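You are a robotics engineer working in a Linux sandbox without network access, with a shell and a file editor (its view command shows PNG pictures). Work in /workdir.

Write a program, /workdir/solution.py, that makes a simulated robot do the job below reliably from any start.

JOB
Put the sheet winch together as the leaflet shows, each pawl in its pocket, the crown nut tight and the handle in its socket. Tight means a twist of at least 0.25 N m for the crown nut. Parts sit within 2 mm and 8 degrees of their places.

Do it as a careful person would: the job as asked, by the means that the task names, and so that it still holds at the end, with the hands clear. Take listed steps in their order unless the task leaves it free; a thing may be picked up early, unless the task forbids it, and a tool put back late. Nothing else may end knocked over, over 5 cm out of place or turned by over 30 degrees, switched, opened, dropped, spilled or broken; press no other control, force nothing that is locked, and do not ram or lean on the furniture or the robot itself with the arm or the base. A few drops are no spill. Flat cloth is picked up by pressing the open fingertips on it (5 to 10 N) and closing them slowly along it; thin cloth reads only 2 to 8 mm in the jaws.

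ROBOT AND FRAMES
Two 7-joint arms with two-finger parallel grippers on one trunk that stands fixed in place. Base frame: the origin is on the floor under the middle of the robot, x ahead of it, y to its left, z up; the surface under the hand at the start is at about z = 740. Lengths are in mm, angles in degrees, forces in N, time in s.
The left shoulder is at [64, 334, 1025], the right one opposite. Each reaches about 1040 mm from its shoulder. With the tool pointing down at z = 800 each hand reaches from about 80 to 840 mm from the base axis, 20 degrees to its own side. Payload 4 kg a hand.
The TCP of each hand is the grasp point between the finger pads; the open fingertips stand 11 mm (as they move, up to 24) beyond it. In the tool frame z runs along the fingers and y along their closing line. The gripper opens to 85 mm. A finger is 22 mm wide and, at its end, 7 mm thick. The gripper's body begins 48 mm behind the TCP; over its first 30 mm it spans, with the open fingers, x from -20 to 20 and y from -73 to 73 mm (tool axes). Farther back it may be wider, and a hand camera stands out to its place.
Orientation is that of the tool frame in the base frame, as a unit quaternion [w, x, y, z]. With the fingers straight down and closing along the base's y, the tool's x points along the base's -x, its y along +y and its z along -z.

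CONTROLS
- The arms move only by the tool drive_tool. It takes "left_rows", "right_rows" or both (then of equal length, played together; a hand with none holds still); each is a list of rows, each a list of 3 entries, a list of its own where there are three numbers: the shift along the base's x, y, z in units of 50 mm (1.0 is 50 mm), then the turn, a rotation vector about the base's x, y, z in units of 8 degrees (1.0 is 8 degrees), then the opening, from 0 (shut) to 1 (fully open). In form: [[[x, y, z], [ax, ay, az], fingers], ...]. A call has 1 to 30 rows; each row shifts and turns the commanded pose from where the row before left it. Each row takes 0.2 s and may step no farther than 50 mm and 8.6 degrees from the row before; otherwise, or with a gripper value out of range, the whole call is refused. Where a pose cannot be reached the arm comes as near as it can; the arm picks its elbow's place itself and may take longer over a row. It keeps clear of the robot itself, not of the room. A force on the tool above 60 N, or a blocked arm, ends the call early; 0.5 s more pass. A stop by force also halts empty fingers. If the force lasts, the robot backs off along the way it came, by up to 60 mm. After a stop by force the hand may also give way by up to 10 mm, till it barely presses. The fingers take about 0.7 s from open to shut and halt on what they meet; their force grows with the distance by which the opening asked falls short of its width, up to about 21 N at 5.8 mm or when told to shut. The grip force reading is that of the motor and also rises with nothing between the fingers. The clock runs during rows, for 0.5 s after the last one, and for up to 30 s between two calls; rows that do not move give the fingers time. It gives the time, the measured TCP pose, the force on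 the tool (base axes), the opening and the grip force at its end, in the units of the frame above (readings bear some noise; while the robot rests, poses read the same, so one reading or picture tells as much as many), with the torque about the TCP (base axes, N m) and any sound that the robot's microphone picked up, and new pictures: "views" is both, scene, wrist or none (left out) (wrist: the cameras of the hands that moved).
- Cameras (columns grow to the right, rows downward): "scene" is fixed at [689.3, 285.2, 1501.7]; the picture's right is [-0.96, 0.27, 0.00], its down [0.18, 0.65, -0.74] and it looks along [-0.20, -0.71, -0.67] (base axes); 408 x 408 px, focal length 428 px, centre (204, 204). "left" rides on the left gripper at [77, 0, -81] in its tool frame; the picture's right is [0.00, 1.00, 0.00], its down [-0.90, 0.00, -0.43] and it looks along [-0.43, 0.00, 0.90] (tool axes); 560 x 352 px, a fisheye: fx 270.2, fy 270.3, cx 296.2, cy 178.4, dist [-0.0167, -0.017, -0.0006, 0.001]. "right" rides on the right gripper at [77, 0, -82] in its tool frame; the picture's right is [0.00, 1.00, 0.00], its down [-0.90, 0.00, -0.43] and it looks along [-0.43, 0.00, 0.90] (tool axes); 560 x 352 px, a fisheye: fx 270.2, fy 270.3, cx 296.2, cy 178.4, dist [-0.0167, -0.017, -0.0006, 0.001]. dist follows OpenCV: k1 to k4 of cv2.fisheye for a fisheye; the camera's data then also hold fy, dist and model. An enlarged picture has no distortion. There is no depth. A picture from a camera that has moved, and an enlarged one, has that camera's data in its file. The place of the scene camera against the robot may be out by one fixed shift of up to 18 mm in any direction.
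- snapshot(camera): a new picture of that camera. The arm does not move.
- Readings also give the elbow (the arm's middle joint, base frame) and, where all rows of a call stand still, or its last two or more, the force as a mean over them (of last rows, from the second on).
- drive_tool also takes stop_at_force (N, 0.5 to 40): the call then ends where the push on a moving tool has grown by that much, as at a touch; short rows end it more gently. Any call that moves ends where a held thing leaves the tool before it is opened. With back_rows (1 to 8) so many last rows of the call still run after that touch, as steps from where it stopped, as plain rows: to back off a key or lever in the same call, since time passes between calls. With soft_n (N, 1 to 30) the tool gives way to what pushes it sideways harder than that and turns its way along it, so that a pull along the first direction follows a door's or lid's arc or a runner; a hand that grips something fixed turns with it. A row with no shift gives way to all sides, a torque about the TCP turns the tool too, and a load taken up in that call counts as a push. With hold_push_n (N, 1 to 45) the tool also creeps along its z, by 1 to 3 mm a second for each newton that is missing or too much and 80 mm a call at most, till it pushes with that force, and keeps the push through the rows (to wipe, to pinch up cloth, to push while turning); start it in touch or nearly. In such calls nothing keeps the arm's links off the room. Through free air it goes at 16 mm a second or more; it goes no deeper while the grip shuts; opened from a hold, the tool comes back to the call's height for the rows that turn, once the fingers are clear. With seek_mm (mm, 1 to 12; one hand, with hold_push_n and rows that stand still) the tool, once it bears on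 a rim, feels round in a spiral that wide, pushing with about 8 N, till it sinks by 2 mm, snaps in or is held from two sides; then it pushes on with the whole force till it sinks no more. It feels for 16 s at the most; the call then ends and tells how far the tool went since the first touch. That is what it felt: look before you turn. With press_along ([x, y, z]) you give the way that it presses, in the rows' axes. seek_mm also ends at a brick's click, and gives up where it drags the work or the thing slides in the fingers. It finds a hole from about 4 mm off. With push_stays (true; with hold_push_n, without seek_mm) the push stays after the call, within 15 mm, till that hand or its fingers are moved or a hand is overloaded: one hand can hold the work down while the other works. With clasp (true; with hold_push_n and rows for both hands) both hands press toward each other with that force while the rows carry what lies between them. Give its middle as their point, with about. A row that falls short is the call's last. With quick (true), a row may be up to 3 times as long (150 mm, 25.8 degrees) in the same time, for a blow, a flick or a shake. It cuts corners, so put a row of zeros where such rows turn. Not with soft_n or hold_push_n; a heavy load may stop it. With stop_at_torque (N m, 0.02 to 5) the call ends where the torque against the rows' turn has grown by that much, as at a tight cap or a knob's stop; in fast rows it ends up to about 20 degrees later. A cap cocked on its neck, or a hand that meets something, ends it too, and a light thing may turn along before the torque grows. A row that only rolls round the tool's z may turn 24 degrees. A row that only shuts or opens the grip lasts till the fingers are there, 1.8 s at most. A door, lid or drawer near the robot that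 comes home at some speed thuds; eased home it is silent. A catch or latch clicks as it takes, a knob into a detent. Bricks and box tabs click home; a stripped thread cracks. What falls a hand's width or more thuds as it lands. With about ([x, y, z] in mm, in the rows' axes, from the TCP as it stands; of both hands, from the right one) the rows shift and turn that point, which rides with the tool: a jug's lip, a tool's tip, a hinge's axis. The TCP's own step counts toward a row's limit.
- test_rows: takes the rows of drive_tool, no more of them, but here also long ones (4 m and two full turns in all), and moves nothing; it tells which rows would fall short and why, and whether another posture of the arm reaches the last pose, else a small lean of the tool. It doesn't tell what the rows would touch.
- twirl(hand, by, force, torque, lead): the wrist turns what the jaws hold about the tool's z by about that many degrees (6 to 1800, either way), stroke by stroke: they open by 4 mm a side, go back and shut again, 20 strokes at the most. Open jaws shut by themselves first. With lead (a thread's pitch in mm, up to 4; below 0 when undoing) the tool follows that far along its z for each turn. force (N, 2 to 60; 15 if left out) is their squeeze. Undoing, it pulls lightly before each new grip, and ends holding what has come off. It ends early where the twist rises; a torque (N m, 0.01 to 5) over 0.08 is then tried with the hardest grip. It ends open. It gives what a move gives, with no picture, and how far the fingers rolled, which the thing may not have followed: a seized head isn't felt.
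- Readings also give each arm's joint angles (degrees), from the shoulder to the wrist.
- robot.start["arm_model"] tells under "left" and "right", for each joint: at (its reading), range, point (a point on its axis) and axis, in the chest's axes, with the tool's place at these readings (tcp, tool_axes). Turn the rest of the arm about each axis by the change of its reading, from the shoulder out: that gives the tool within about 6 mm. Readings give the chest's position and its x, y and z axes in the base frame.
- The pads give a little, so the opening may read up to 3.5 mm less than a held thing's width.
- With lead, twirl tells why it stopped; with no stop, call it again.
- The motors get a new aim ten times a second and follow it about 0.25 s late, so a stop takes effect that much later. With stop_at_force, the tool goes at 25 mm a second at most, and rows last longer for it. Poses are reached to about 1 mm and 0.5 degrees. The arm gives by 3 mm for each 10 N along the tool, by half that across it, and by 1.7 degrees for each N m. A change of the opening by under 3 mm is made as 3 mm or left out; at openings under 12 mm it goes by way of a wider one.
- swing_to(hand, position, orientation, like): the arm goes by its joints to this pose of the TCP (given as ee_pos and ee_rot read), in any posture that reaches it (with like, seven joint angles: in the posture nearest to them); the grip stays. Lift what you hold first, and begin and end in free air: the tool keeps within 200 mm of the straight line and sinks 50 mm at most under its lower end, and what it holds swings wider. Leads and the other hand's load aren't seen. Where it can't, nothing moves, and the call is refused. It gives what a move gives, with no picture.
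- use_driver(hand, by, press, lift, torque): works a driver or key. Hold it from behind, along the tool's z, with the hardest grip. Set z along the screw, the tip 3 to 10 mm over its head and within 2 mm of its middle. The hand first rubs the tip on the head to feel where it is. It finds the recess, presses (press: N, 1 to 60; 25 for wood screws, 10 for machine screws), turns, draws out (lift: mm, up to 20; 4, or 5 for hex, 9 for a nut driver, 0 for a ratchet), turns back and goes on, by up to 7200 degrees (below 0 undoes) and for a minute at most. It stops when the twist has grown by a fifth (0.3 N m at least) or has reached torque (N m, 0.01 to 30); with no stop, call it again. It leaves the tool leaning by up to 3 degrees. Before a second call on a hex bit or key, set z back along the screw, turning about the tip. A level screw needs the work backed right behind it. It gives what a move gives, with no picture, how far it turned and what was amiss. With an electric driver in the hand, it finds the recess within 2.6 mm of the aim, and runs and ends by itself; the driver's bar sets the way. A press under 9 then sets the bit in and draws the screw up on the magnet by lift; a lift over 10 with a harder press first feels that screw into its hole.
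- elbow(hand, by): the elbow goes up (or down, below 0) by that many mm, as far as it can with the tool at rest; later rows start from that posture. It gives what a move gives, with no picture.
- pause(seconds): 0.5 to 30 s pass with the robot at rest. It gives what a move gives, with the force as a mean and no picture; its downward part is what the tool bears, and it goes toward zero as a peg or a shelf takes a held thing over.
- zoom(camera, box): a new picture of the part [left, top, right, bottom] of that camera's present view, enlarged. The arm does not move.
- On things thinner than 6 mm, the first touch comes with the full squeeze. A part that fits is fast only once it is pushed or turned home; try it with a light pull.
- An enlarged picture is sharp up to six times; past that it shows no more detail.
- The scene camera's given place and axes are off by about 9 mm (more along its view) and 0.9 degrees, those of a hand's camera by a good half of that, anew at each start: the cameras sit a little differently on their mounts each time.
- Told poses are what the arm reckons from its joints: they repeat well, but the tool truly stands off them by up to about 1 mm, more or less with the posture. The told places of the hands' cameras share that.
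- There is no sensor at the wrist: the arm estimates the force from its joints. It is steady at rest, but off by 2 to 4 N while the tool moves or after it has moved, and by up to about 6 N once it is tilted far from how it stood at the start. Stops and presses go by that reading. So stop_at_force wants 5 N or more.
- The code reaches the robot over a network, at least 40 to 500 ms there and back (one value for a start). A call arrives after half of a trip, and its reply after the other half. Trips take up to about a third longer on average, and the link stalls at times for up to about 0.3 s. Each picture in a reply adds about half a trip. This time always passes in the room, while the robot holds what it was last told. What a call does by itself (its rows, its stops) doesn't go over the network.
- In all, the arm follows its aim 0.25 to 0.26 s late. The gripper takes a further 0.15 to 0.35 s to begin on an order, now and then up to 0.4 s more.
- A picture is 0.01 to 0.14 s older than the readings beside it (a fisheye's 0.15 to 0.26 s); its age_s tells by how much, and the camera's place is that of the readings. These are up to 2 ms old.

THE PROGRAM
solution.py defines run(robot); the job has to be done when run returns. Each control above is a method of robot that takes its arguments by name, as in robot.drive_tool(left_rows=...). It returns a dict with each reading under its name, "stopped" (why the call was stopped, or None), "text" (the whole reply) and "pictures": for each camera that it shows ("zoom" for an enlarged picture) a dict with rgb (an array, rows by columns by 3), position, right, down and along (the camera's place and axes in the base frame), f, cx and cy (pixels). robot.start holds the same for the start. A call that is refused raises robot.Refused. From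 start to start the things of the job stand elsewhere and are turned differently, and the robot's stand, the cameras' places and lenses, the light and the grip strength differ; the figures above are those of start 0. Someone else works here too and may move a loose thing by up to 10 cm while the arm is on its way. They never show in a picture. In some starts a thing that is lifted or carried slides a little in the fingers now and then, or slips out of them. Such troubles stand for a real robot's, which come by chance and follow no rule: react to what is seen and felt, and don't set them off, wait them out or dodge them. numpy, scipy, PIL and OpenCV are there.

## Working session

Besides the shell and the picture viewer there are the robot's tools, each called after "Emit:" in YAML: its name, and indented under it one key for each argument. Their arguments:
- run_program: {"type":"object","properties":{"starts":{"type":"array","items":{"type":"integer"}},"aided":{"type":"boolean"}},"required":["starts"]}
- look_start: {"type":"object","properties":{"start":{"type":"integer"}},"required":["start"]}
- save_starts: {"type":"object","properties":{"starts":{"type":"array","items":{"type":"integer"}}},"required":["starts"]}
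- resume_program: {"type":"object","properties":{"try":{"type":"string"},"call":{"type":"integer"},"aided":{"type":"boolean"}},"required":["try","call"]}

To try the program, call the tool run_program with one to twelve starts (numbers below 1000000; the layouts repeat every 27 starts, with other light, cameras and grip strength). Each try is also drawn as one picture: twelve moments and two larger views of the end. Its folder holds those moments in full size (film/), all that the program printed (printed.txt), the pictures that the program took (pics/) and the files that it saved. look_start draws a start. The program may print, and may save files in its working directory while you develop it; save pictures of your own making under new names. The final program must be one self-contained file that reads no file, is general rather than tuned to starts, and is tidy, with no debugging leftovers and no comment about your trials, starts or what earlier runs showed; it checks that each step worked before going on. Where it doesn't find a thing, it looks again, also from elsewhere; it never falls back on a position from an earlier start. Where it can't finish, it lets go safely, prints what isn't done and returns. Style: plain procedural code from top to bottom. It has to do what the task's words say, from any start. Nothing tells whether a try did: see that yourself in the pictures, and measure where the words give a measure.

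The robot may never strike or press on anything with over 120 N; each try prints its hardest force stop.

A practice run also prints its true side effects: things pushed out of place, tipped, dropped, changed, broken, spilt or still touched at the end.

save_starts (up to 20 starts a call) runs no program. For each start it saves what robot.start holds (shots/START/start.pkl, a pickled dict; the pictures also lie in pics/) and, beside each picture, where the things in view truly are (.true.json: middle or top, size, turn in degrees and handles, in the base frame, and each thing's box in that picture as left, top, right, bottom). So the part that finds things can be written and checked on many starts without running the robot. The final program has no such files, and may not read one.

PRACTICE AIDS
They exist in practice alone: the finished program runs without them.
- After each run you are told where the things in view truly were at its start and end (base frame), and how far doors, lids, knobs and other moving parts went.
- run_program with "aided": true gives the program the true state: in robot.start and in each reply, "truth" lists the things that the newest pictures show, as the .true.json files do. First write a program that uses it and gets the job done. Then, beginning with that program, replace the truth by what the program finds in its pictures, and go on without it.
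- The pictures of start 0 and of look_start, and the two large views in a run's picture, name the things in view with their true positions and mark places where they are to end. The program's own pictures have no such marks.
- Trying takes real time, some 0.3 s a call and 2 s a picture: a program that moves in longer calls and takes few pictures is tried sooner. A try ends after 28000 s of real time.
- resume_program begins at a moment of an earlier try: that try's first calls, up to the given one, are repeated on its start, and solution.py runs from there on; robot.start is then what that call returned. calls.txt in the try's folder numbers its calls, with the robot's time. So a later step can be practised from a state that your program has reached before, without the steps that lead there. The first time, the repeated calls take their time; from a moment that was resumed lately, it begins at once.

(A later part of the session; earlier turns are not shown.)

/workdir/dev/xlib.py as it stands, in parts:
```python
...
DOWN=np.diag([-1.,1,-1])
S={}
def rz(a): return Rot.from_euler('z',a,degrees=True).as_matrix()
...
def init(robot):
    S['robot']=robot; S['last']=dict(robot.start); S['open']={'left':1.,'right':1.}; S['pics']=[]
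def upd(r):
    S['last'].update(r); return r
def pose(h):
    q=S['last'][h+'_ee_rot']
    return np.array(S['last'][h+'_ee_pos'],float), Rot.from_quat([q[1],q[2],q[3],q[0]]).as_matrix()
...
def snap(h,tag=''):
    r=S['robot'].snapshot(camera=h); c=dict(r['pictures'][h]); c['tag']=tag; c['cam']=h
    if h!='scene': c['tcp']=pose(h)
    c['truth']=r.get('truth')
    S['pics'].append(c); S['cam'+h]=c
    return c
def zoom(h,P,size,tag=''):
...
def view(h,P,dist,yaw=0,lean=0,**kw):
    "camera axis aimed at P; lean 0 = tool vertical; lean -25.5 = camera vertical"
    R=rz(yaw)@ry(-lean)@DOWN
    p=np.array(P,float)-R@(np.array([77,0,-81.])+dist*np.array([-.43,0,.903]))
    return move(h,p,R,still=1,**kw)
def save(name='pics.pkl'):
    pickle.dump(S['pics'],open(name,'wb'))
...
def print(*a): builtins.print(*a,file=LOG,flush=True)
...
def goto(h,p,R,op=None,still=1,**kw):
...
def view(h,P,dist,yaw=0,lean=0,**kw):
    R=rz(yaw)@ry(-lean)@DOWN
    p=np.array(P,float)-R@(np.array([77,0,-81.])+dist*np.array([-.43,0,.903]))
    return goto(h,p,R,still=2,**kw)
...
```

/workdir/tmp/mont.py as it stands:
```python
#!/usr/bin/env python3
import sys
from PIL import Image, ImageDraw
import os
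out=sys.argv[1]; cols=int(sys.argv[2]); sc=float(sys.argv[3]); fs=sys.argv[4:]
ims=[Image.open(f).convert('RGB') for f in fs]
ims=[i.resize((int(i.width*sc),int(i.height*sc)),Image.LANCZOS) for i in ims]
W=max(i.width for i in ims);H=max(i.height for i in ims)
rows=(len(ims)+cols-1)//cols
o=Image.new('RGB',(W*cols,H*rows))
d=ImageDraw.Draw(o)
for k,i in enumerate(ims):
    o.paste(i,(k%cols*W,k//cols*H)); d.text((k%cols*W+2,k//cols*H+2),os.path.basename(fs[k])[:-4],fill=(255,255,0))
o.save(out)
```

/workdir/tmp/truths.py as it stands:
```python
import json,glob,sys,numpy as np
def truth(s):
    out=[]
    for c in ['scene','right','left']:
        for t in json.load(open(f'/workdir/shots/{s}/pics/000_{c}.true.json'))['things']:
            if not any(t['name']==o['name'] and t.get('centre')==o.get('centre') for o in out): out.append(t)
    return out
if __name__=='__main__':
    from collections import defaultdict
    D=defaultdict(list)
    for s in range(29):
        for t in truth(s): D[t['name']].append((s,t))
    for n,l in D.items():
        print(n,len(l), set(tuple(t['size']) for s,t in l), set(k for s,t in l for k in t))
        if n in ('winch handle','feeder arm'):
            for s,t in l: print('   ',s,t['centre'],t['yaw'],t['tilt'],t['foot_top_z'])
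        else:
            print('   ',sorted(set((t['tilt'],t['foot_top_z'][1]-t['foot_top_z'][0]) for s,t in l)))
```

```bash
cd /workdir; cut -c1-230 runs/006*/log.txt | sed 's/F \[.*q /q /' | head -40; cat > tmp/pk.py <<'E'
#!/usr/bin/env python3
import sys,pickle,re,numpy as np
from PIL import Image, ImageDraw
P=pickle.load(open(sys.argv[1],'rb')); pat=sys.argv[2]; cols=int(sys.argv[3]); sc=float(sys.argv[4])
L=[(i,p) for i,p in enumerate(P) if re.search(pat,p['tag']) and 'box' in p]
W=int(560*sc); o=Image.new('RGB',(W*cols,W*((len(L)+cols-1)//cols))); d=ImageDraw.Draw(o)
for k,(i,p) in enumerate(L):
    o.paste(Image.fromarray(p['rgb']).resize((W,W),Image.LANCZOS),(k%cols*W,k//cols*W)); d.text((k%cols*W+2,k//cols*W+2),f"{i} {p['tag']}",fill=(255,255,0))
o.save('/workdir/tmp/m.png')
E
chmod +x tmp/pk.py; tmp/pk.py runs/006*/pics.pkl 'grip|fing' 4 0.75
```

```text
goto [ 400.  450. 1050.] (2.9s) t 6.2 [399.0, 449.0, 1050.1] [0.0, 1.0, 0.0, 0.0] q [-19.1, 7.6, 0.5, 97.5, -0.1, 74.9, 19.7] None
goto [ 500. -200. 1050.] (3.1s) t 12.4 [499.9, -198.5, 1049.9] [-0.002, 1.0, -0.001, -0.002] q [10.1, 21.5, -9.3, 79.4, 3.2, 79.5, -19.4] None
goto [608.6 -61.4 944.1] (1.2s) t 14.6 [608.1, -61.1, 944.7] [-0.035, 0.961, 0.17, 0.215] q [21.8, 30.7, -9.3, 90.9, 15.6, 34.7, -19.8] None
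goto [661.7 -87.6 961.8] (1.7s) t 18.9 [661.5, -87.6, 960.6] [-0.001, 0.864, -0.503, 0.0] q [24.1, 52.4, 7.1, 39.7, -5.6, 88.1, -79.9] None
goto [625.2  -9.2 961.8] (2.7s) t 25.3 [623.7, -10.5, 960.8] [0.001, 0.571, 0.821, -0.001] q [23.0, 54.2, -22.2, 38.8, 17.9, 89.2, 73.6] None
goto [522.1 -29.2 933.8] (1.4s) t 28.8 [522.1, -29.5, 934.3] [0.214, 0.085, 0.973, -0.019] q [25.5, 32.4, -28.1, 94.2, 47.0, 52.4, 93.5] None
goto [ 580.2 -153.6  933.8] (3.2s) t 35.9 [564.1, -116.7, 934.7] [-0.153, 0.944, -0.275, 0.101] q [20.4, 25.9, 2.8, 99.0, -15.5, 36.3, -39.6] None
goto [ 580.2 -153.6  933.8] (1.8s) t 39.5 [582.7, -154.1, 934.1] [0.189, -0.488, 0.846, 0.106] q [19.5, 29.1, 17.4, 96.5, -40.3, 47.3, -99.4] None
goto [618.3 -87.6 961.8] (1.0s) t 42.0 [618.0, -87.7, 961.3] [-0.003, -0.499, 0.867, 0.001] q [34.7, 46.7, 27.9, 54.3, -20.1, 83.4, -132.3] None
goto [ 500. -250. 1050.] (0.9s) t 44.3 [499.6, -250.2, 1050.1] [-0.001, 0.708, -0.706, -0.002] q [27.2, 19.8, 24.9, 82.8, -8.6, 79.2, -91.8] None
goto [ 500. -200. 1000.] (1.7s) t 47.9 [499.7, -199.2, 999.9] [0.002, 1.0, 0.0, 0.001] q [19.8, 22.6, 4.8, 86.7, -1.6, 70.8, -14.8] None
grip t 49.9 [499.8, -199.2, 1000.1] [0.002, 1.0, 0.0, 0.001] q [19.8, 22.5, 4.8, 86.7, -1.7, 70.8, -14.9] None
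grip t 52.5 [499.8, -199.2, 1000.1] [0.002, 1.0, 0.0, 0.001] q [19.8, 22.5, 4.8, 86.7, -1.7, 70.8, -14.9] None
grip t 55.1 [499.8, -199.2, 1000.1] [0.002, 1.0, 0.0, 0.001] q [19.8, 22.5, 4.8, 86.7, -1.7, 70.8, -14.9] None
grip t 57.8 [499.8, -199.2, 1000.1] [0.002, 1.0, 0.0, 0.001] q [19.8, 22.5, 4.8, 86.7, -1.7, 70.8, -14.9] None
grip t 60.2 [499.8, -199.2, 1000.1] [0.002, 1.0, 0.0, 0.001] q [19.8, 22.5, 4.8, 86.7, -1.7, 70.8, -14.9] None
goto [ 500.    73.8 1114.9] (2.3s) t 65.0 [499.3, 73.9, 1114.7] [0.378, 0.597, 0.597, -0.379] q [-6.4, 24.2, -4.4, 97.0, -65.2, 78.2, -61.0] None
goto [ 500. -200. 1000.] (1.0s) t 67.0 [500.6, -200.3, 999.5] [-0.002, 1.0, 0.0, -0.002] q [19.3, 22.7, 4.7, 86.6, -2.2, 70.9, -14.3] None
goto [ 500. -200. 1000.] (2.4s) t 72.0 [500.1, -200.6, 999.8] [-0.001, 0.707, 0.708, 0.002] q [6.0, 23.5, -14.9, 86.4, 6.1, 70.7, 68.4] None
goto [ 500. -200. 1000.] (1.0s) t 74.4 [499.9, -200.3, 999.6] [-0.001, 0.707, 0.707, 0.002] q [6.0, 23.5, -14.9, 86.4, 6.1, 70.7, 68.3] None
goto [ 500. -200. 1000.] (0.9s) t 76.7 [500.0, -199.2, 1000.0] [0.002, 0.707, 0.707, -0.002] q [6.6, 23.7, -14.8, 86.0, 6.6, 71.3, 67.6] None
goto [ 500. -200. 1000.] (3.1s) t 83.8 [500.2, -199.7, 1000.5] [0.001, -0.707, 0.708, -0.001] q [33.3, 23.2, 24.8, 87.4, -10.0, 71.4, -97.1] None
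goto [ 500. -200. 1000.] (0.6s) t 85.0 [499.9, -200.0, 1000.8] [0.001, -0.707, 0.708, -0.001] q [33.3, 23.2, 24.8, 87.4, -10.0, 71.4, -97.1] None
goto [ 400.  450. 1050.] (2.1s) t 89.8 [400.8, 450.3, 1049.3] [0.0, 1.0, 0.001, 0.001] q [-18.6, 7.8, 1.2, 97.4, -0.2, 74.6, 19.7] None
goto [ 737.1 -234.6  980.1] (2.1s) t 94.0 [737.0, -235.0, 979.7] [-0.015, 0.974, 0.068, 0.218] q [8.2, 37.1, 0.7, 71.5, -0.7, 46.2, 0.6] None
goto [ 656.2 -381.   997.1] (2.5s) t 99.5 [656.8, -381.7, 996.2] [0.196, -0.436, 0.873, 0.099] q [-6.2, 35.5, 19.8, 73.1, -38.4, 70.4, -92.6] None
goto [804.4 -86.3 932.1] (2.7s) t 105.3 [804.9, -87.2, 932.5] [-0.033, 0.964, 0.154, 0.215] q [18.1, 54.6, 0.3, 45.6, -0.4, 54.7, 0.4] None
goto [ 750.5 -244.7  949.1] (2.4s) t 110.7 [749.9, -244.4, 949.8] [0.185, -0.51, 0.833, 0.112] q [2.6, 50.2, 13.9, 52.2, -35.7, 71.8, -102.0] None
goto [ 469.5 -193.5  929.1] (2.5s) t 116.1 [468.8, -193.8, 928.4] [-0.034, 0.963, 0.158, 0.214] q [11.4, 11.8, -7.9, 124.8, 5.4, 18.6, -4.8] None
goto [ 416.4 -352.1  946.1] (2.4s) t 121.5 [416.5, -351.6, 945.2] [0.183, -0.512, 0.831, 0.113] q [-15.8, 12.7, 11.0, 119.1, -34.6, 53.7, -68.0] None
goto [ 502.1 -391.4  931.1] (2.0s) t 126.2 [501.1, -390.5, 931.7] [0.017, 0.974, -0.068, 0.214] q [-7.2, 12.8, 0.6, 122.3, 0.3, 20.1, -0.5] None
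goto [ 384.2 -510.   948.1] (2.4s) t 131.6 [384.0, -510.2, 947.9] [0.205, -0.308, 0.927, 0.066] q [-32.4, 13.9, 21.2, 117.6, -37.3, 55.4, -67.0] None
goto [ 552.8 -335.6  965.1] (2.4s) t 137.2 [553.2, -336.8, 966.0] [0.004, 0.977, -0.006, 0.214] q [-3.0, 15.1, -2.8, 110.7, 2.3, 29.5, -1.9] None
goto [ 450.8 -468.2  982.1] (2.4s) t 142.7 [449.6, -468.9, 982.2] [0.201, -0.37, 0.904, 0.078] q [-22.4, 14.9, 19.4, 108.2, -34.8, 60.1, -76.0] None
goto [ 624.8 -186.2  935.1] (2.7s) t 148.6 [625.1, -185.7, 936.7] [-0.026, 0.969, 0.121, 0.215] q [10.7, 27.8, -5.2, 97.3, 5.5, 30.0, -4.7] None
goto [ 560.4 -340.6  952.1] (2.4s) t 154.0 [559.6, -341.8, 951.2] [0.188, -0.483, 0.848, 0.11] q [-6.6, 26.5, 14.0, 96.8, -37.1, 58.1, -81.5] None
goto [ 400. -429. 1050.] (2.2s) t 158.8 [399.8, -428.8, 1050.0] [-0.002, 1.0, -0.002, 0.003] q [-14.3, 6.7, 2.8, 98.7, -0.7, 74.4, 17.1] None
goto [582.4  66.  929.1] (1.4s) t 161.8 [582.0, 66.3, 929.0] [0.05, 0.95, -0.225, 0.209] q [20.6, 29.0, -8.9, 97.3, 9.4, 29.4, -7.9] None
goto [432.4  -8.  946.1] (2.6s) t 167.2 [433.0, -7.1, 946.6] [0.214, -0.154, 0.964, 0.033] q [36.7, 30.2, -29.6, 95.9, 45.6, 61.6, 75.4] None
goto [541.4 238.2 931.1] (2.7s) t 173.1 [540.8, 239.3, 930.1] [0.024, 0.971, -0.097, 0.217] q [4.5, 18.1, -7.0, 115.2, 4.3, 21.7, -2.9] None
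```

View /workdir/tmp/m.png

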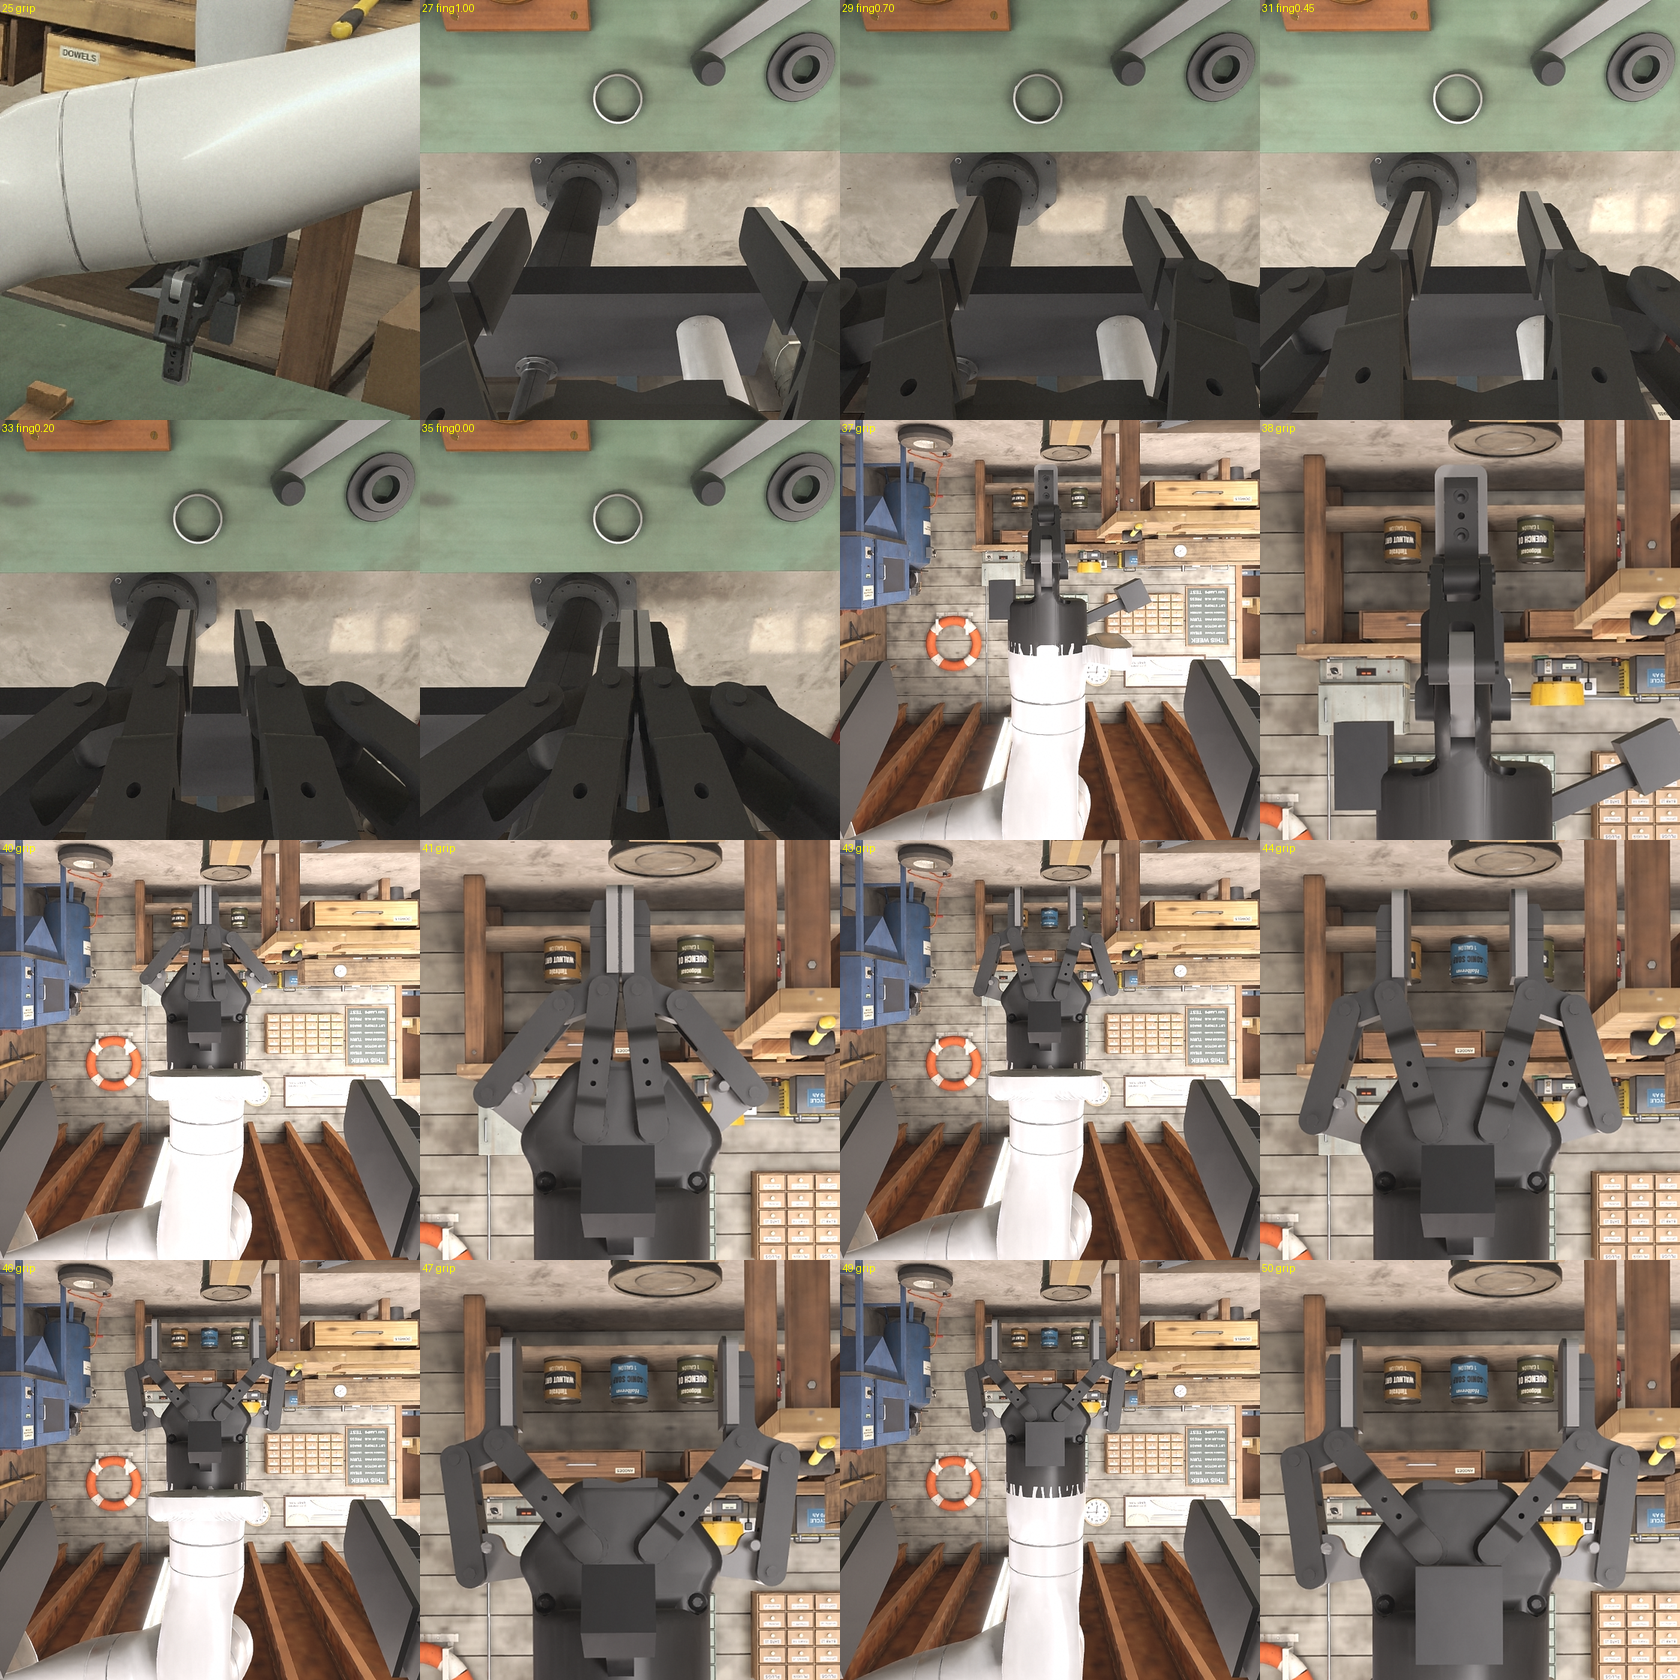

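```bash
cd /workdir; tmp/pk.py runs/006*/pics.pkl 'winch|jaw|ring|feeder|pawl|washer' 6 0.6
```

```text
(no output)
```

View /workdir/tmp/m.png

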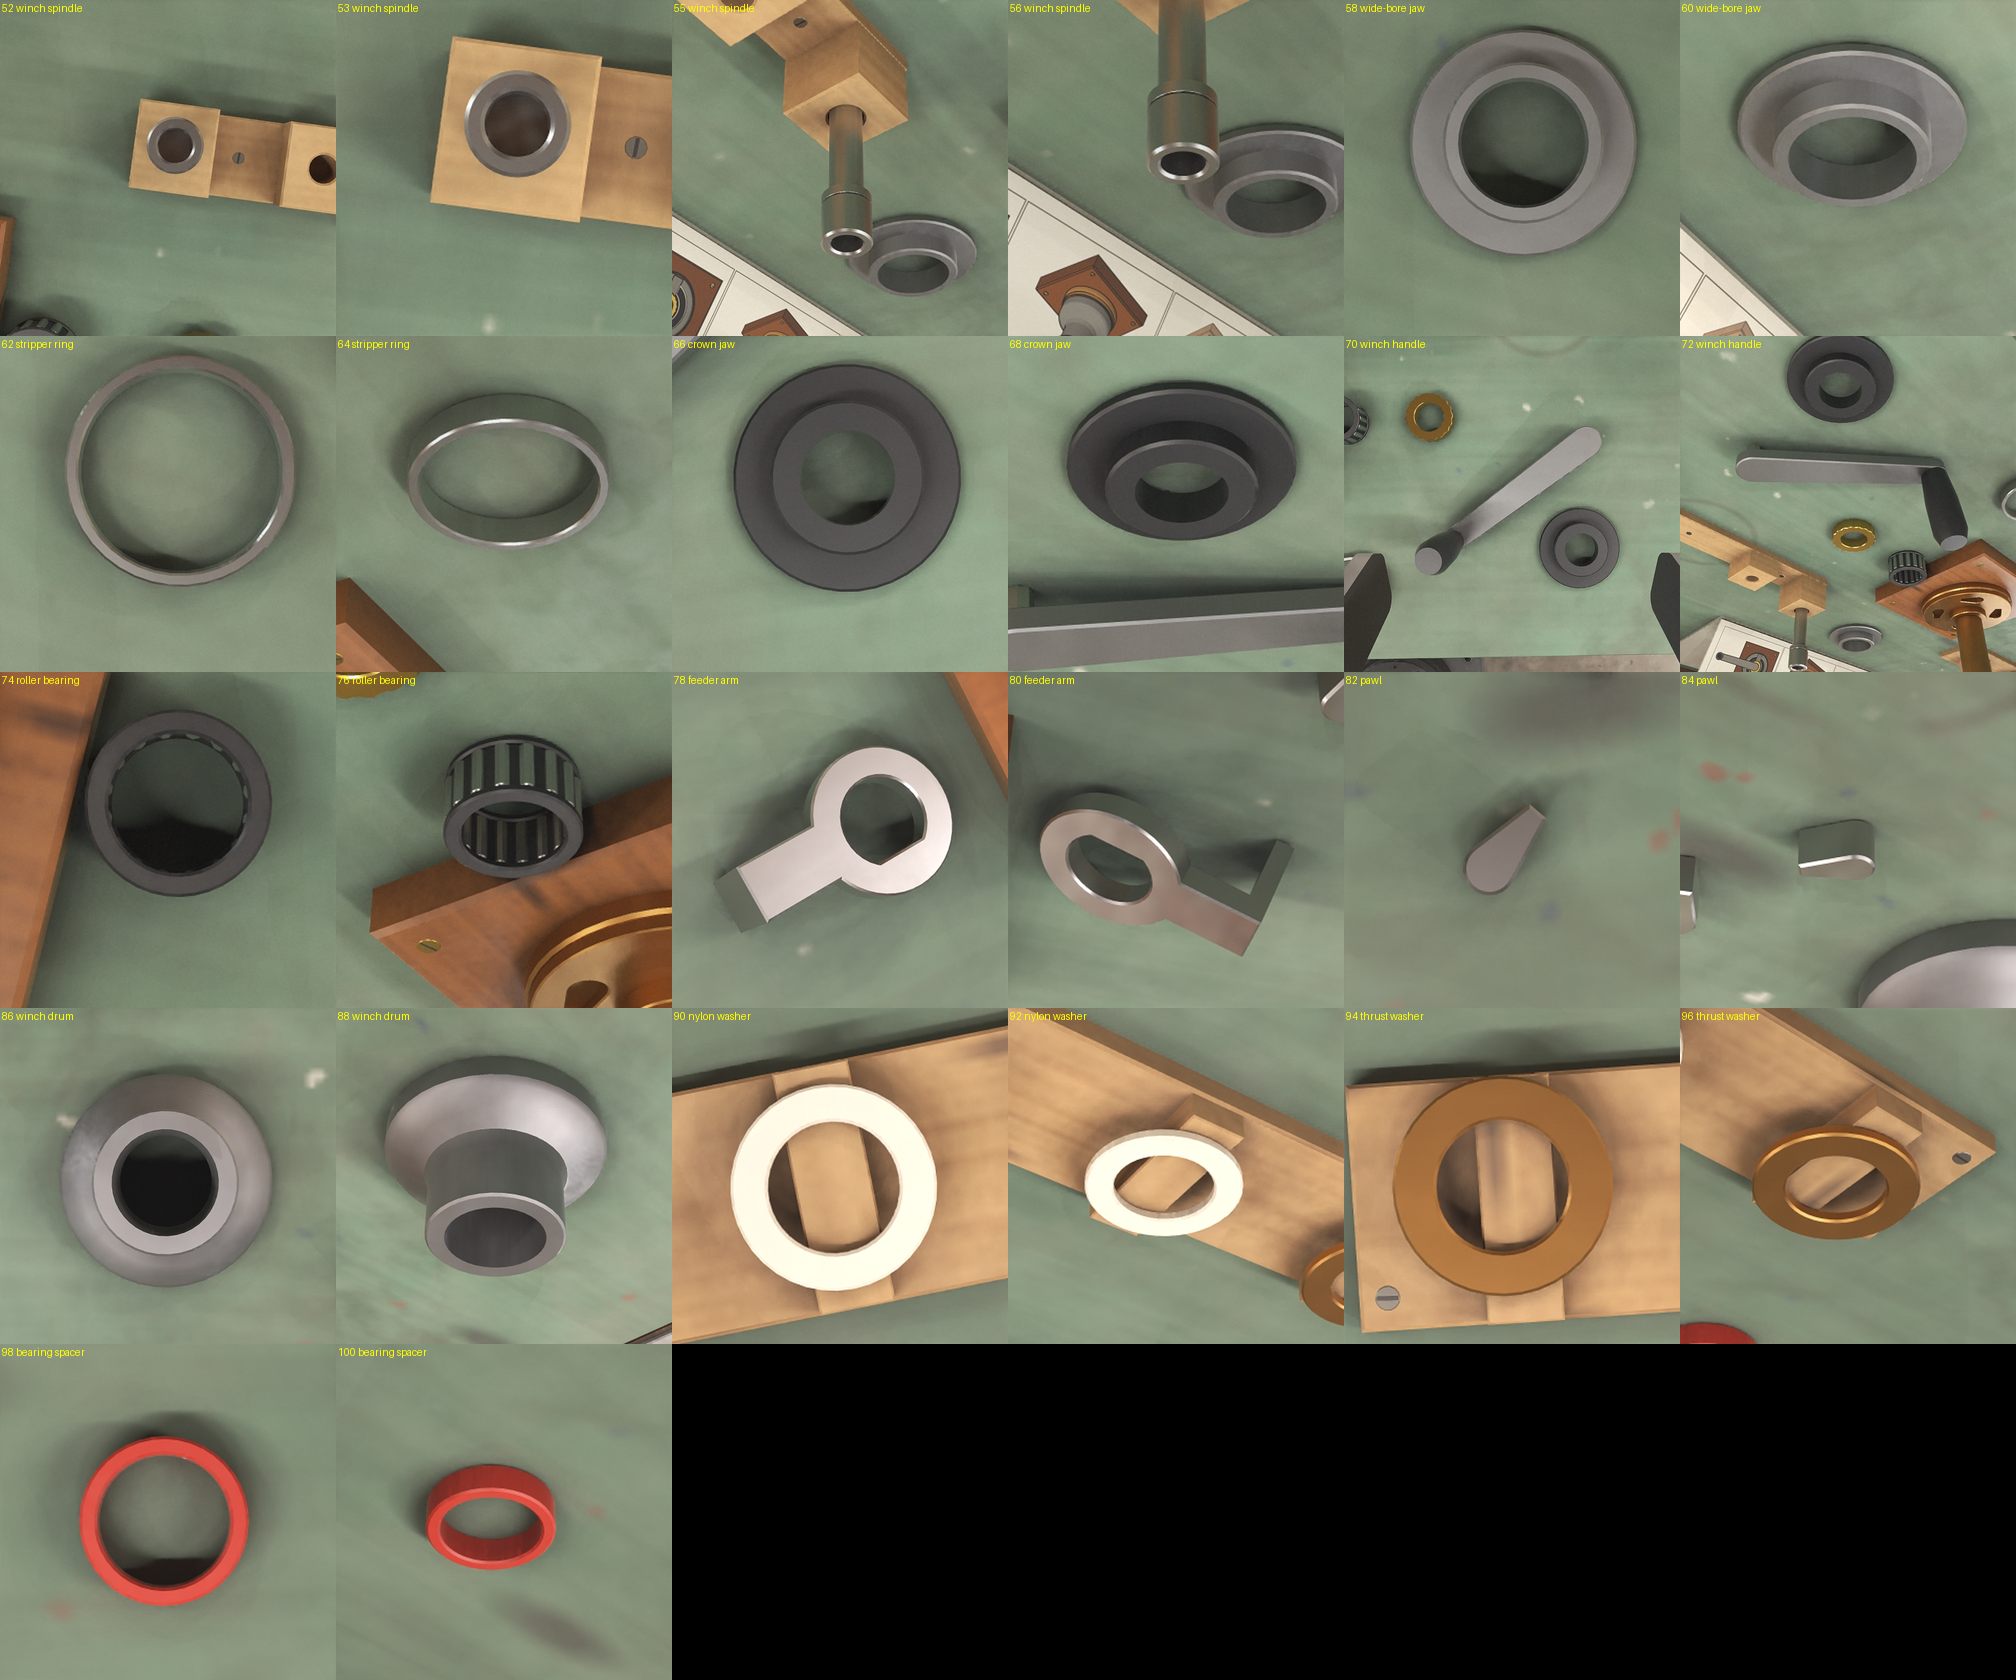

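```bash
cd /workdir
cat > dev/calib0.py <<'E'
import pickle,numpy as np,cv2,sys
from scipy.spatial.transform import Rotation as Rot
from scipy.optimize import least_squares
def cam(p,x):
    R=np.c_[p['right'],p['down'],p['along']]; u,_,vt=np.linalg.svd(R); R=u@vt
    return p['position']+R@x[:3], R@Rot.from_rotvec(x[3:6],degrees=True).as_matrix()
def ortho(p,x,c,z,half,res):
    C,R=cam(p,x); g=(np.arange(int(2*half/res))+.5)*res-half
    X,Y=np.meshgrid(g,-g); P=(np.stack([X+c[0],Y+c[1],0*X+z],-1)-C)@R
    return cv2.remap(p['rgb'],(p['cx']-.5+p['f']*P[...,0]/P[...,2]).astype('f'),(p['cy']-.5+p['f']*P[...,1]/P[...,2]).astype('f'),cv2.INTER_CUBIC)
E
cat > tmp/t.py <<'E'
import sys; sys.path.insert(0,'dev')
from calib0 import *
P=pickle.load(open('runs/006_start4/pics.pkl','rb'))
for p in P[:24:4]+P[77:82:2]:
    t,R=p['tcp']; print(R.T@(p['position']-t), R.T@p['along'], R.T@p['right'])
print([(p.get('box'),p['f'],p['cx'],p['cy']) for p in P[:4]])
E
python3 tmp/t.py;  tmp/pk.py runs/006*/pics.pkl 'base|disc|top' 6 0.58
```

```text
[ 78.03542687   0.31193644 -80.01290426] [-4.30326936e-01  8.92620148e-05  9.02710286e-01] [-0.00242242  1.00003422 -0.00121428]
[ 78.00977303  -0.76492267 -80.57735541] [-4.28553420e-01  4.81600311e-04  9.03432313e-01] [ 2.03670613e-04  9.99984635e-01 -3.29033142e-04]
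[ 77.63713048   1.12592142 -80.21700737] [-0.42998719 -0.00135934  0.90290127] [-2.75596610e-03  1.00003808e+00  1.07695354e-04]
[ 77.27264844   0.47874196 -80.12152401] [-0.42889881 -0.00151626  0.90336234] [-2.00596094e-03  9.99937171e-01  7.13740375e-04]
[ 77.53392838  -0.91472947 -79.99039455] [-4.30195165e-01  6.79636137e-04  9.02735730e-01] [-4.90627058e-04  1.00005783e+00 -9.93901982e-04]
[ 77.10859039  -0.851709   -80.28169082] [-4.29843849e-01  7.26993904e-04  9.02915681e-01] [ 5.09419406e-04  9.99991088e-01 -4.73218747e-04]
[ 77.47599274  -0.94258295 -81.83289123] [-4.30036584e-01 -5.73986547e-04  9.02770373e-01] [-1.83580225e-03  1.00001862e+00 -2.42580951e-04]
[ 76.0562636    0.44777302 -81.94207873] [-4.29115892e-01 -3.94541438e-04  9.03236080e-01] [-8.72237540e-04  1.00005990e+00  8.87299392e-05]
[ 77.93303351  -0.83032558 -81.7940881 ] [-4.30858671e-01 -1.81451423e-04  9.02445019e-01] [-2.41149298e-04  9.99912152e-01  7.99407950e-06]
[(None, 270.2, 296.2, 178.4), ([181, 66, 410, 294], 572.6, 281.9, 275.2), ([243, 127, 347, 232], 1402.3, 286.5, 273.9), ([259, 145, 332, 217], 2043.2, 285.5, 259.9)]
```

View /workdir/tmp/m.png

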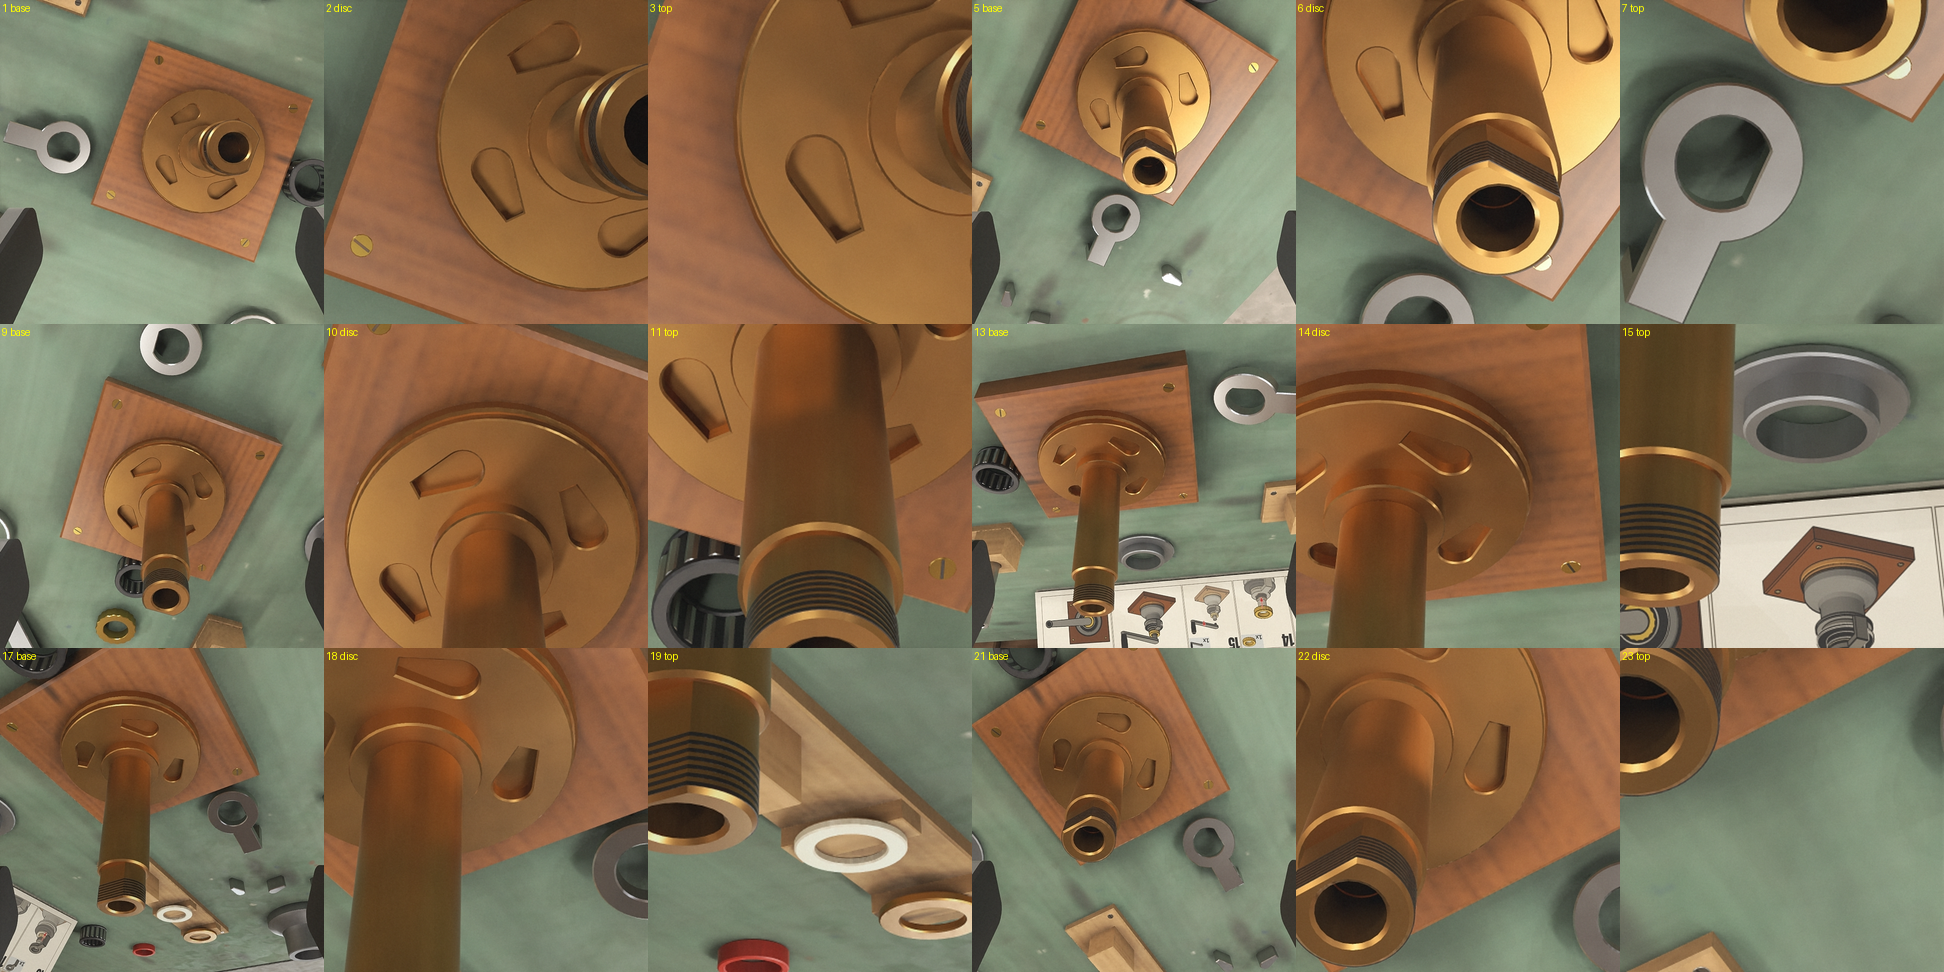

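```bash
cd /workdir; cat > dev/e3.py <<'E'
def run(robot):
    init(robot)
    goto('left',[400,450,1050],rz(180)@DOWN)
    h='right'
    B=np.array([640,-80,790.])
    goto(h,[500,-200,1050],rz(180)@DOWN)
    view(h,B,260,180,-25.5); snap(h,'s'); zoom(h,B,130,'step')
    for d in [[.3,0,0]]*4+[[-.3,0,0]]*4+[[0,.3,0]]*3+[[0,-.3,0]]*3+[[0,0,0],[1,0,0],[-1,0,0],[0,1,0],[0,-1,0],[5,5,0],[-5,-5,0],[0,0,0]]:
        r=upd(robot.drive_tool(right_rows=[[list(np.array(d)/50),[0,0,0],1]]))
        z=zoom(h,B,130,'step'); z['d']=d; z['q']=r['right_joint angles']
    for yaw,lean,d in [(200,-25,270),(120,0,290),(200,15,270),(290,0,290),(350,25,290),(270,45,250),(180,0,300),(100,45,250),(60,0,290)]:
        view(h,B,d,yaw,lean); snap(h,'base'); zoom(h,B+[0,0,20],200,'base'); zoom(h,B+[0,0,-25],110,'disc'); zoom(h,B+[0,0,90],50,'top')
    save()
E
cat dev/xlib.py dev/e3.py > solution.py
```

```text
(no output)
```

Emit:
run_program:
  starts: [4]

```text
start 4: the program ran to its end; ended at 70 s after 94 calls; force stops 0; side effects: none; picture: runs/007_start4/film.png
truly, at the start (base frame, mm): pawl middle [621.0, 203.0, 747.0], turned 111.0 degrees; pawl middle [526.0, 74.0, 747.0], turned 86.0 degrees; pawl middle [665.0, 184.0, 747.0], turned -162.0 degrees; pawl middle [574.0, 232.0, 747.0], turned -142.0 degrees; winch spindle middle [770.0, -230.0, 796.0], turned -90.0 degrees; thrust washer middle [763.0, 283.0, 759.0], turned -93.0 degrees; roller bearing middle [657.0, -178.0, 751.0], turned 114.0 degrees; bearing spacer middle [890.0, 327.0, 745.0], turned -164.0 degrees; roller bearing middle [918.0, 220.0, 751.0], turned 123.0 degrees; winch drum middle [620.0, 331.0, 768.0], turned -60.0 degrees; wide-bore jaw middle [836.0, -76.0, 748.0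], turned -8.0 degrees; stripper ring middle [501.0, -183.0, 745.0], turned -158.0 degrees; crown jaw middle [535.0, -396.0, 747.0], turned -174.0 degrees; nylon washer middle [760.0, 195.0, 759.0], turned -90.0 degrees; feeder arm middle [612.0, 51.0, 745.0], turned -177.0 degrees; winch handle middle [586.0, -336.0, 781.0], turned 126.0 degrees
truly, at the end (base frame, mm): pawl middle [621.0, 203.0, 747.0], turned 111.0 degrees; pawl middle [526.0, 74.0, 747.0], turned 86.0 degrees; pawl middle [665.0, 184.0, 747.0], turned -162.0 degrees; pawl middle [574.0, 232.0, 747.0], turned -142.0 degrees; winch spindle middle [770.0, -230.0, 796.0], turned -90.0 degrees; thrust washer middle [763.0, 283.0, 759.0], turned -93.0 degrees; roller bearing middle [657.0, -178.0, 751.0], turned 114.0 degrees; bearing spacer middle [890.0, 327.0, 745.0], turned -164.0 degrees; roller bearing middle [918.0, 220.0, 751.0], turned 123.0 degrees; winch drum middle [620.0, 331.0, 768.0], turned -60.0 degrees; wide-bore jaw middle [836.0, -76.0, 748.0], turned -8.0 degrees; stripper ring middle [501.0, -183.0, 745.0], turned -158.0 degrees; crown jaw middle [535.0, -396.0, 747.0], turned -174.0 degrees; nylon washer middle [760.0, 195.0, 759.0], turned -90.0 degrees; feeder arm middle [612.0, 51.0, 745.0], turned -177.0 degrees; winch handle middle [586.0, -336.0, 781.0], turned 126.0 degrees
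```

```bash
cd /workdir; cat > tmp/t.py <<'E'
import sys,glob; sys.path.insert(0,'dev')
from calib0 import *
np.set_printoptions(precision=2,suppress=True,linewidth=200)
P=[p for p in pickle.load(open(glob.glob('runs/007*/pics.pkl')[0],'rb')) if p['tag']=='step']
g=lambda p:cv2.cvtColor(p['rgb'],cv2.COLOR_RGB2GRAY)
p0=P[0]; cum=np.zeros(3)
f0=cv2.goodFeaturesToTrack(g(p0),200,.01,8); r=np.hypot(*(f0[:,0]-280).T)
for p in P[1:]:
    cum+=p['d']
    f,st,_=cv2.calcOpticalFlowPyrLK(g(p0),g(p),f0,None,winSize=(31,31))
    d=(f-f0)[:,0]
    far=np.median(d[(r>110)&(r<260)],0)/p['f']*(p['position'][2]-765)
    print(cum,'tcp',p['tcp'][0]-p0['tcp'][0],'cam',p['position']-p0['position'],'aim',(p['position']+285*p['along']-p0['position']-285*p0['along'])[:2],'img',far[::-1],'rot',Rot.from_matrix(p['tcp'][1]@p0['tcp'][1].T).as_rotvec(degrees=True))
E
python3 tmp/t.py
```

```text
[0.3 0.  0. ] tcp [ 1.6 -0.3 -0.1] cam [ 1.2 -0.5  0.4] aim [ 1.17 -0.44] img [1.87 0.06] rot [ 0.02 -0.   -0.11]
[0.6 0.  0. ] tcp [ 1.5 -0.1 -0.2] cam [ 1.1 -0.4  0.4] aim [ 1.13 -0.37] img [ 1.92 -0.18] rot [ 0.02 -0.   -0.11]
[0.9 0.  0. ] tcp [ 1.5 -0.1 -0.1] cam [ 1.1 -0.4  0.5] aim [ 1.13 -0.37] img [ 1.48 -0.13] rot [ 0.02 -0.   -0.11]
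[1.2 0.  0. ] tcp [ 1.5 -0.1 -0.2] cam [ 1.1 -0.4  0.5] aim [ 1.16 -0.37] img [ 1.54 -0.13] rot [ 0.02 -0.   -0.11]
[0.9 0.  0. ] tcp [ 1.5 -0.1 -0.2] cam [ 1.1 -0.4  0.5] aim [ 1.13 -0.37] img [ 1.56 -0.15] rot [ 0.02 -0.   -0.11]
[0.6 0.  0. ] tcp [ 1.5 -0.1 -0.2] cam [ 1.1 -0.4  0.5] aim [ 1.13 -0.37] img [ 1.64 -0.16] rot [ 0.02 -0.   -0.11]
[0.3 0.  0. ] tcp [ 1.6 -0.1 -0.1] cam [ 1.1 -0.4  0.5] aim [ 1.13 -0.37] img [ 1.52 -0.11] rot [ 0.02 -0.   -0.11]
[-0.  0.  0.] tcp [0.5 0.2 0.2] cam [ 0.5 -0.2  0.5] aim [ 0.81 -0.09] img [-0.08  0.32] rot [-0.   -0.11  0.  ]
[-0.   0.3  0. ] tcp [ 0.8 -0.2 -0.2] cam [ 0.6 -0.5  0. ] aim [ 0.63 -0.44] img [ 0.83 -0.3 ] rot [ 0.02 -0.   -0.11]
[-0.   0.6  0. ] tcp [ 0.2  0.8 -0.4] cam [0.  0.7 0.1] aim [0.14 0.7 ] img [0.11 0.93] rot [ 0.02 -0.   -0.11]
[-0.   0.9  0. ] tcp [ 0.3  0.6 -0.3] cam [0.  0.6 0.1] aim [0.14 0.69] img [0.21 1.  ] rot [ 0.02 -0.   -0.11]
[-0.   0.6  0. ] tcp [ 0.3  0.7 -0.4] cam [0.  0.6 0.1] aim [0.11 0.66] img [0.18 0.9 ] rot [ 0.02 -0.   -0.11]
[-0.   0.3  0. ] tcp [ 0.3  0.7 -0.3] cam [0.  0.6 0.1] aim [0.11 0.66] img [0.21 0.99] rot [ 0.02 -0.   -0.11]
[-0. -0.  0.] tcp [ 0.9 -0.3 -0.3] cam [ 0.4 -0.3  0.1] aim [ 0.43 -0.21] img [ 0.94 -0.3 ] rot [ 0.02 -0.   -0.11]
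[-0. -0.  0.] tcp [ 0.8 -0.3 -0.4] cam [ 0.3 -0.2  0.1] aim [ 0.33 -0.14] img [ 0.77 -0.22] rot [ 0.02 -0.   -0.11]
[ 1. -0.  0.] tcp [ 1.6  0.4 -0.1] cam [1.5 0.2 0.1] aim [1.5  0.26] img [1.64 0.39] rot [ 0.02 -0.   -0.11]
[-0. -0.  0.] tcp [ 1.  -0.2 -0.3] cam [ 0.6 -0.1  0. ] aim [ 0.66 -0.01] img [ 1.12 -0.33] rot [ 0.02 -0.   -0.11]
[-0.  1.  0.] tcp [ 0.3  0.7 -0.2] cam [-0.3  0.5  0. ] aim [-0.27  0.5 ] img [0.17 1.06] rot [ 0.02 -0.   -0.11]
[-0. -0.  0.] tcp [ 1.2 -0.3 -0.1] cam [ 0.7 -0.6  0.3] aim [ 0.7  -0.49] img [ 1.27 -0.5 ] rot [ 0.02 -0.   -0.11]
[5. 5. 0.] tcp [5.5 4.8 0.5] cam [5.4 4.6 0.5] aim [5.29 4.6 ] img [5.82 4.72] rot [ 0.02 -0.   -0.11]
[0. 0. 0.] tcp [ 0.6 -0.3  0. ] cam [ 0.3 -0.3  0.2] aim [ 0.5  -0.19] img [ 1.24 -0.02] rot [ 0.02 -0.11 -0.11]
[0. 0. 0.] tcp [0.6 0.  0. ] cam [0.3 0.  0.1] aim [0.33 0.03] img [ 0.81 -0.14] rot [ 0.02 -0.   -0.11]
```

```bash
cd /workdir; cat > dev/e4.py <<'E'
def run(robot):
    np.set_printoptions(precision=2,suppress=True,linewidth=200)
    init(robot)
    goto('left',[400,450,1050],rz(180)@DOWN)
    h='right'
    B=np.array([640,-80,790.])
    goto(h,[500,-200,1050],rz(180)@DOWN)
    def rep(tag,r):
        p,R=pose(h); c=r['pictures'].get(h) if 'pictures' in r else None
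        print('#',tag,r['t'],p,r['right_ee_rot'],None if c is None else (c['position'],R.T@(c['position']-p)),r['right_joint angles'],r['right_wrist_force'])
    for yaw in (180,90,270):
        goto(h,[600,-80,950],rz(yaw)@DOWN,still=0,views='wrist'); rep('arr',S['last'])
        for i in range(4):
            rep('still',upd(robot.drive_tool(right_rows=[[[0,0,0],[0,0,0],1]],views='wrist')))
    for d in [[.2,0,0]]*14+[[-.2,0,0]]*14:
        rep('x%.1f'%d[0],upd(robot.drive_tool(right_rows=[[list(np.array(d)/50),[0,0,0],1]])))
E
cat dev/xlib.py dev/e4.py > solution.py
```

```text
(no output)
```

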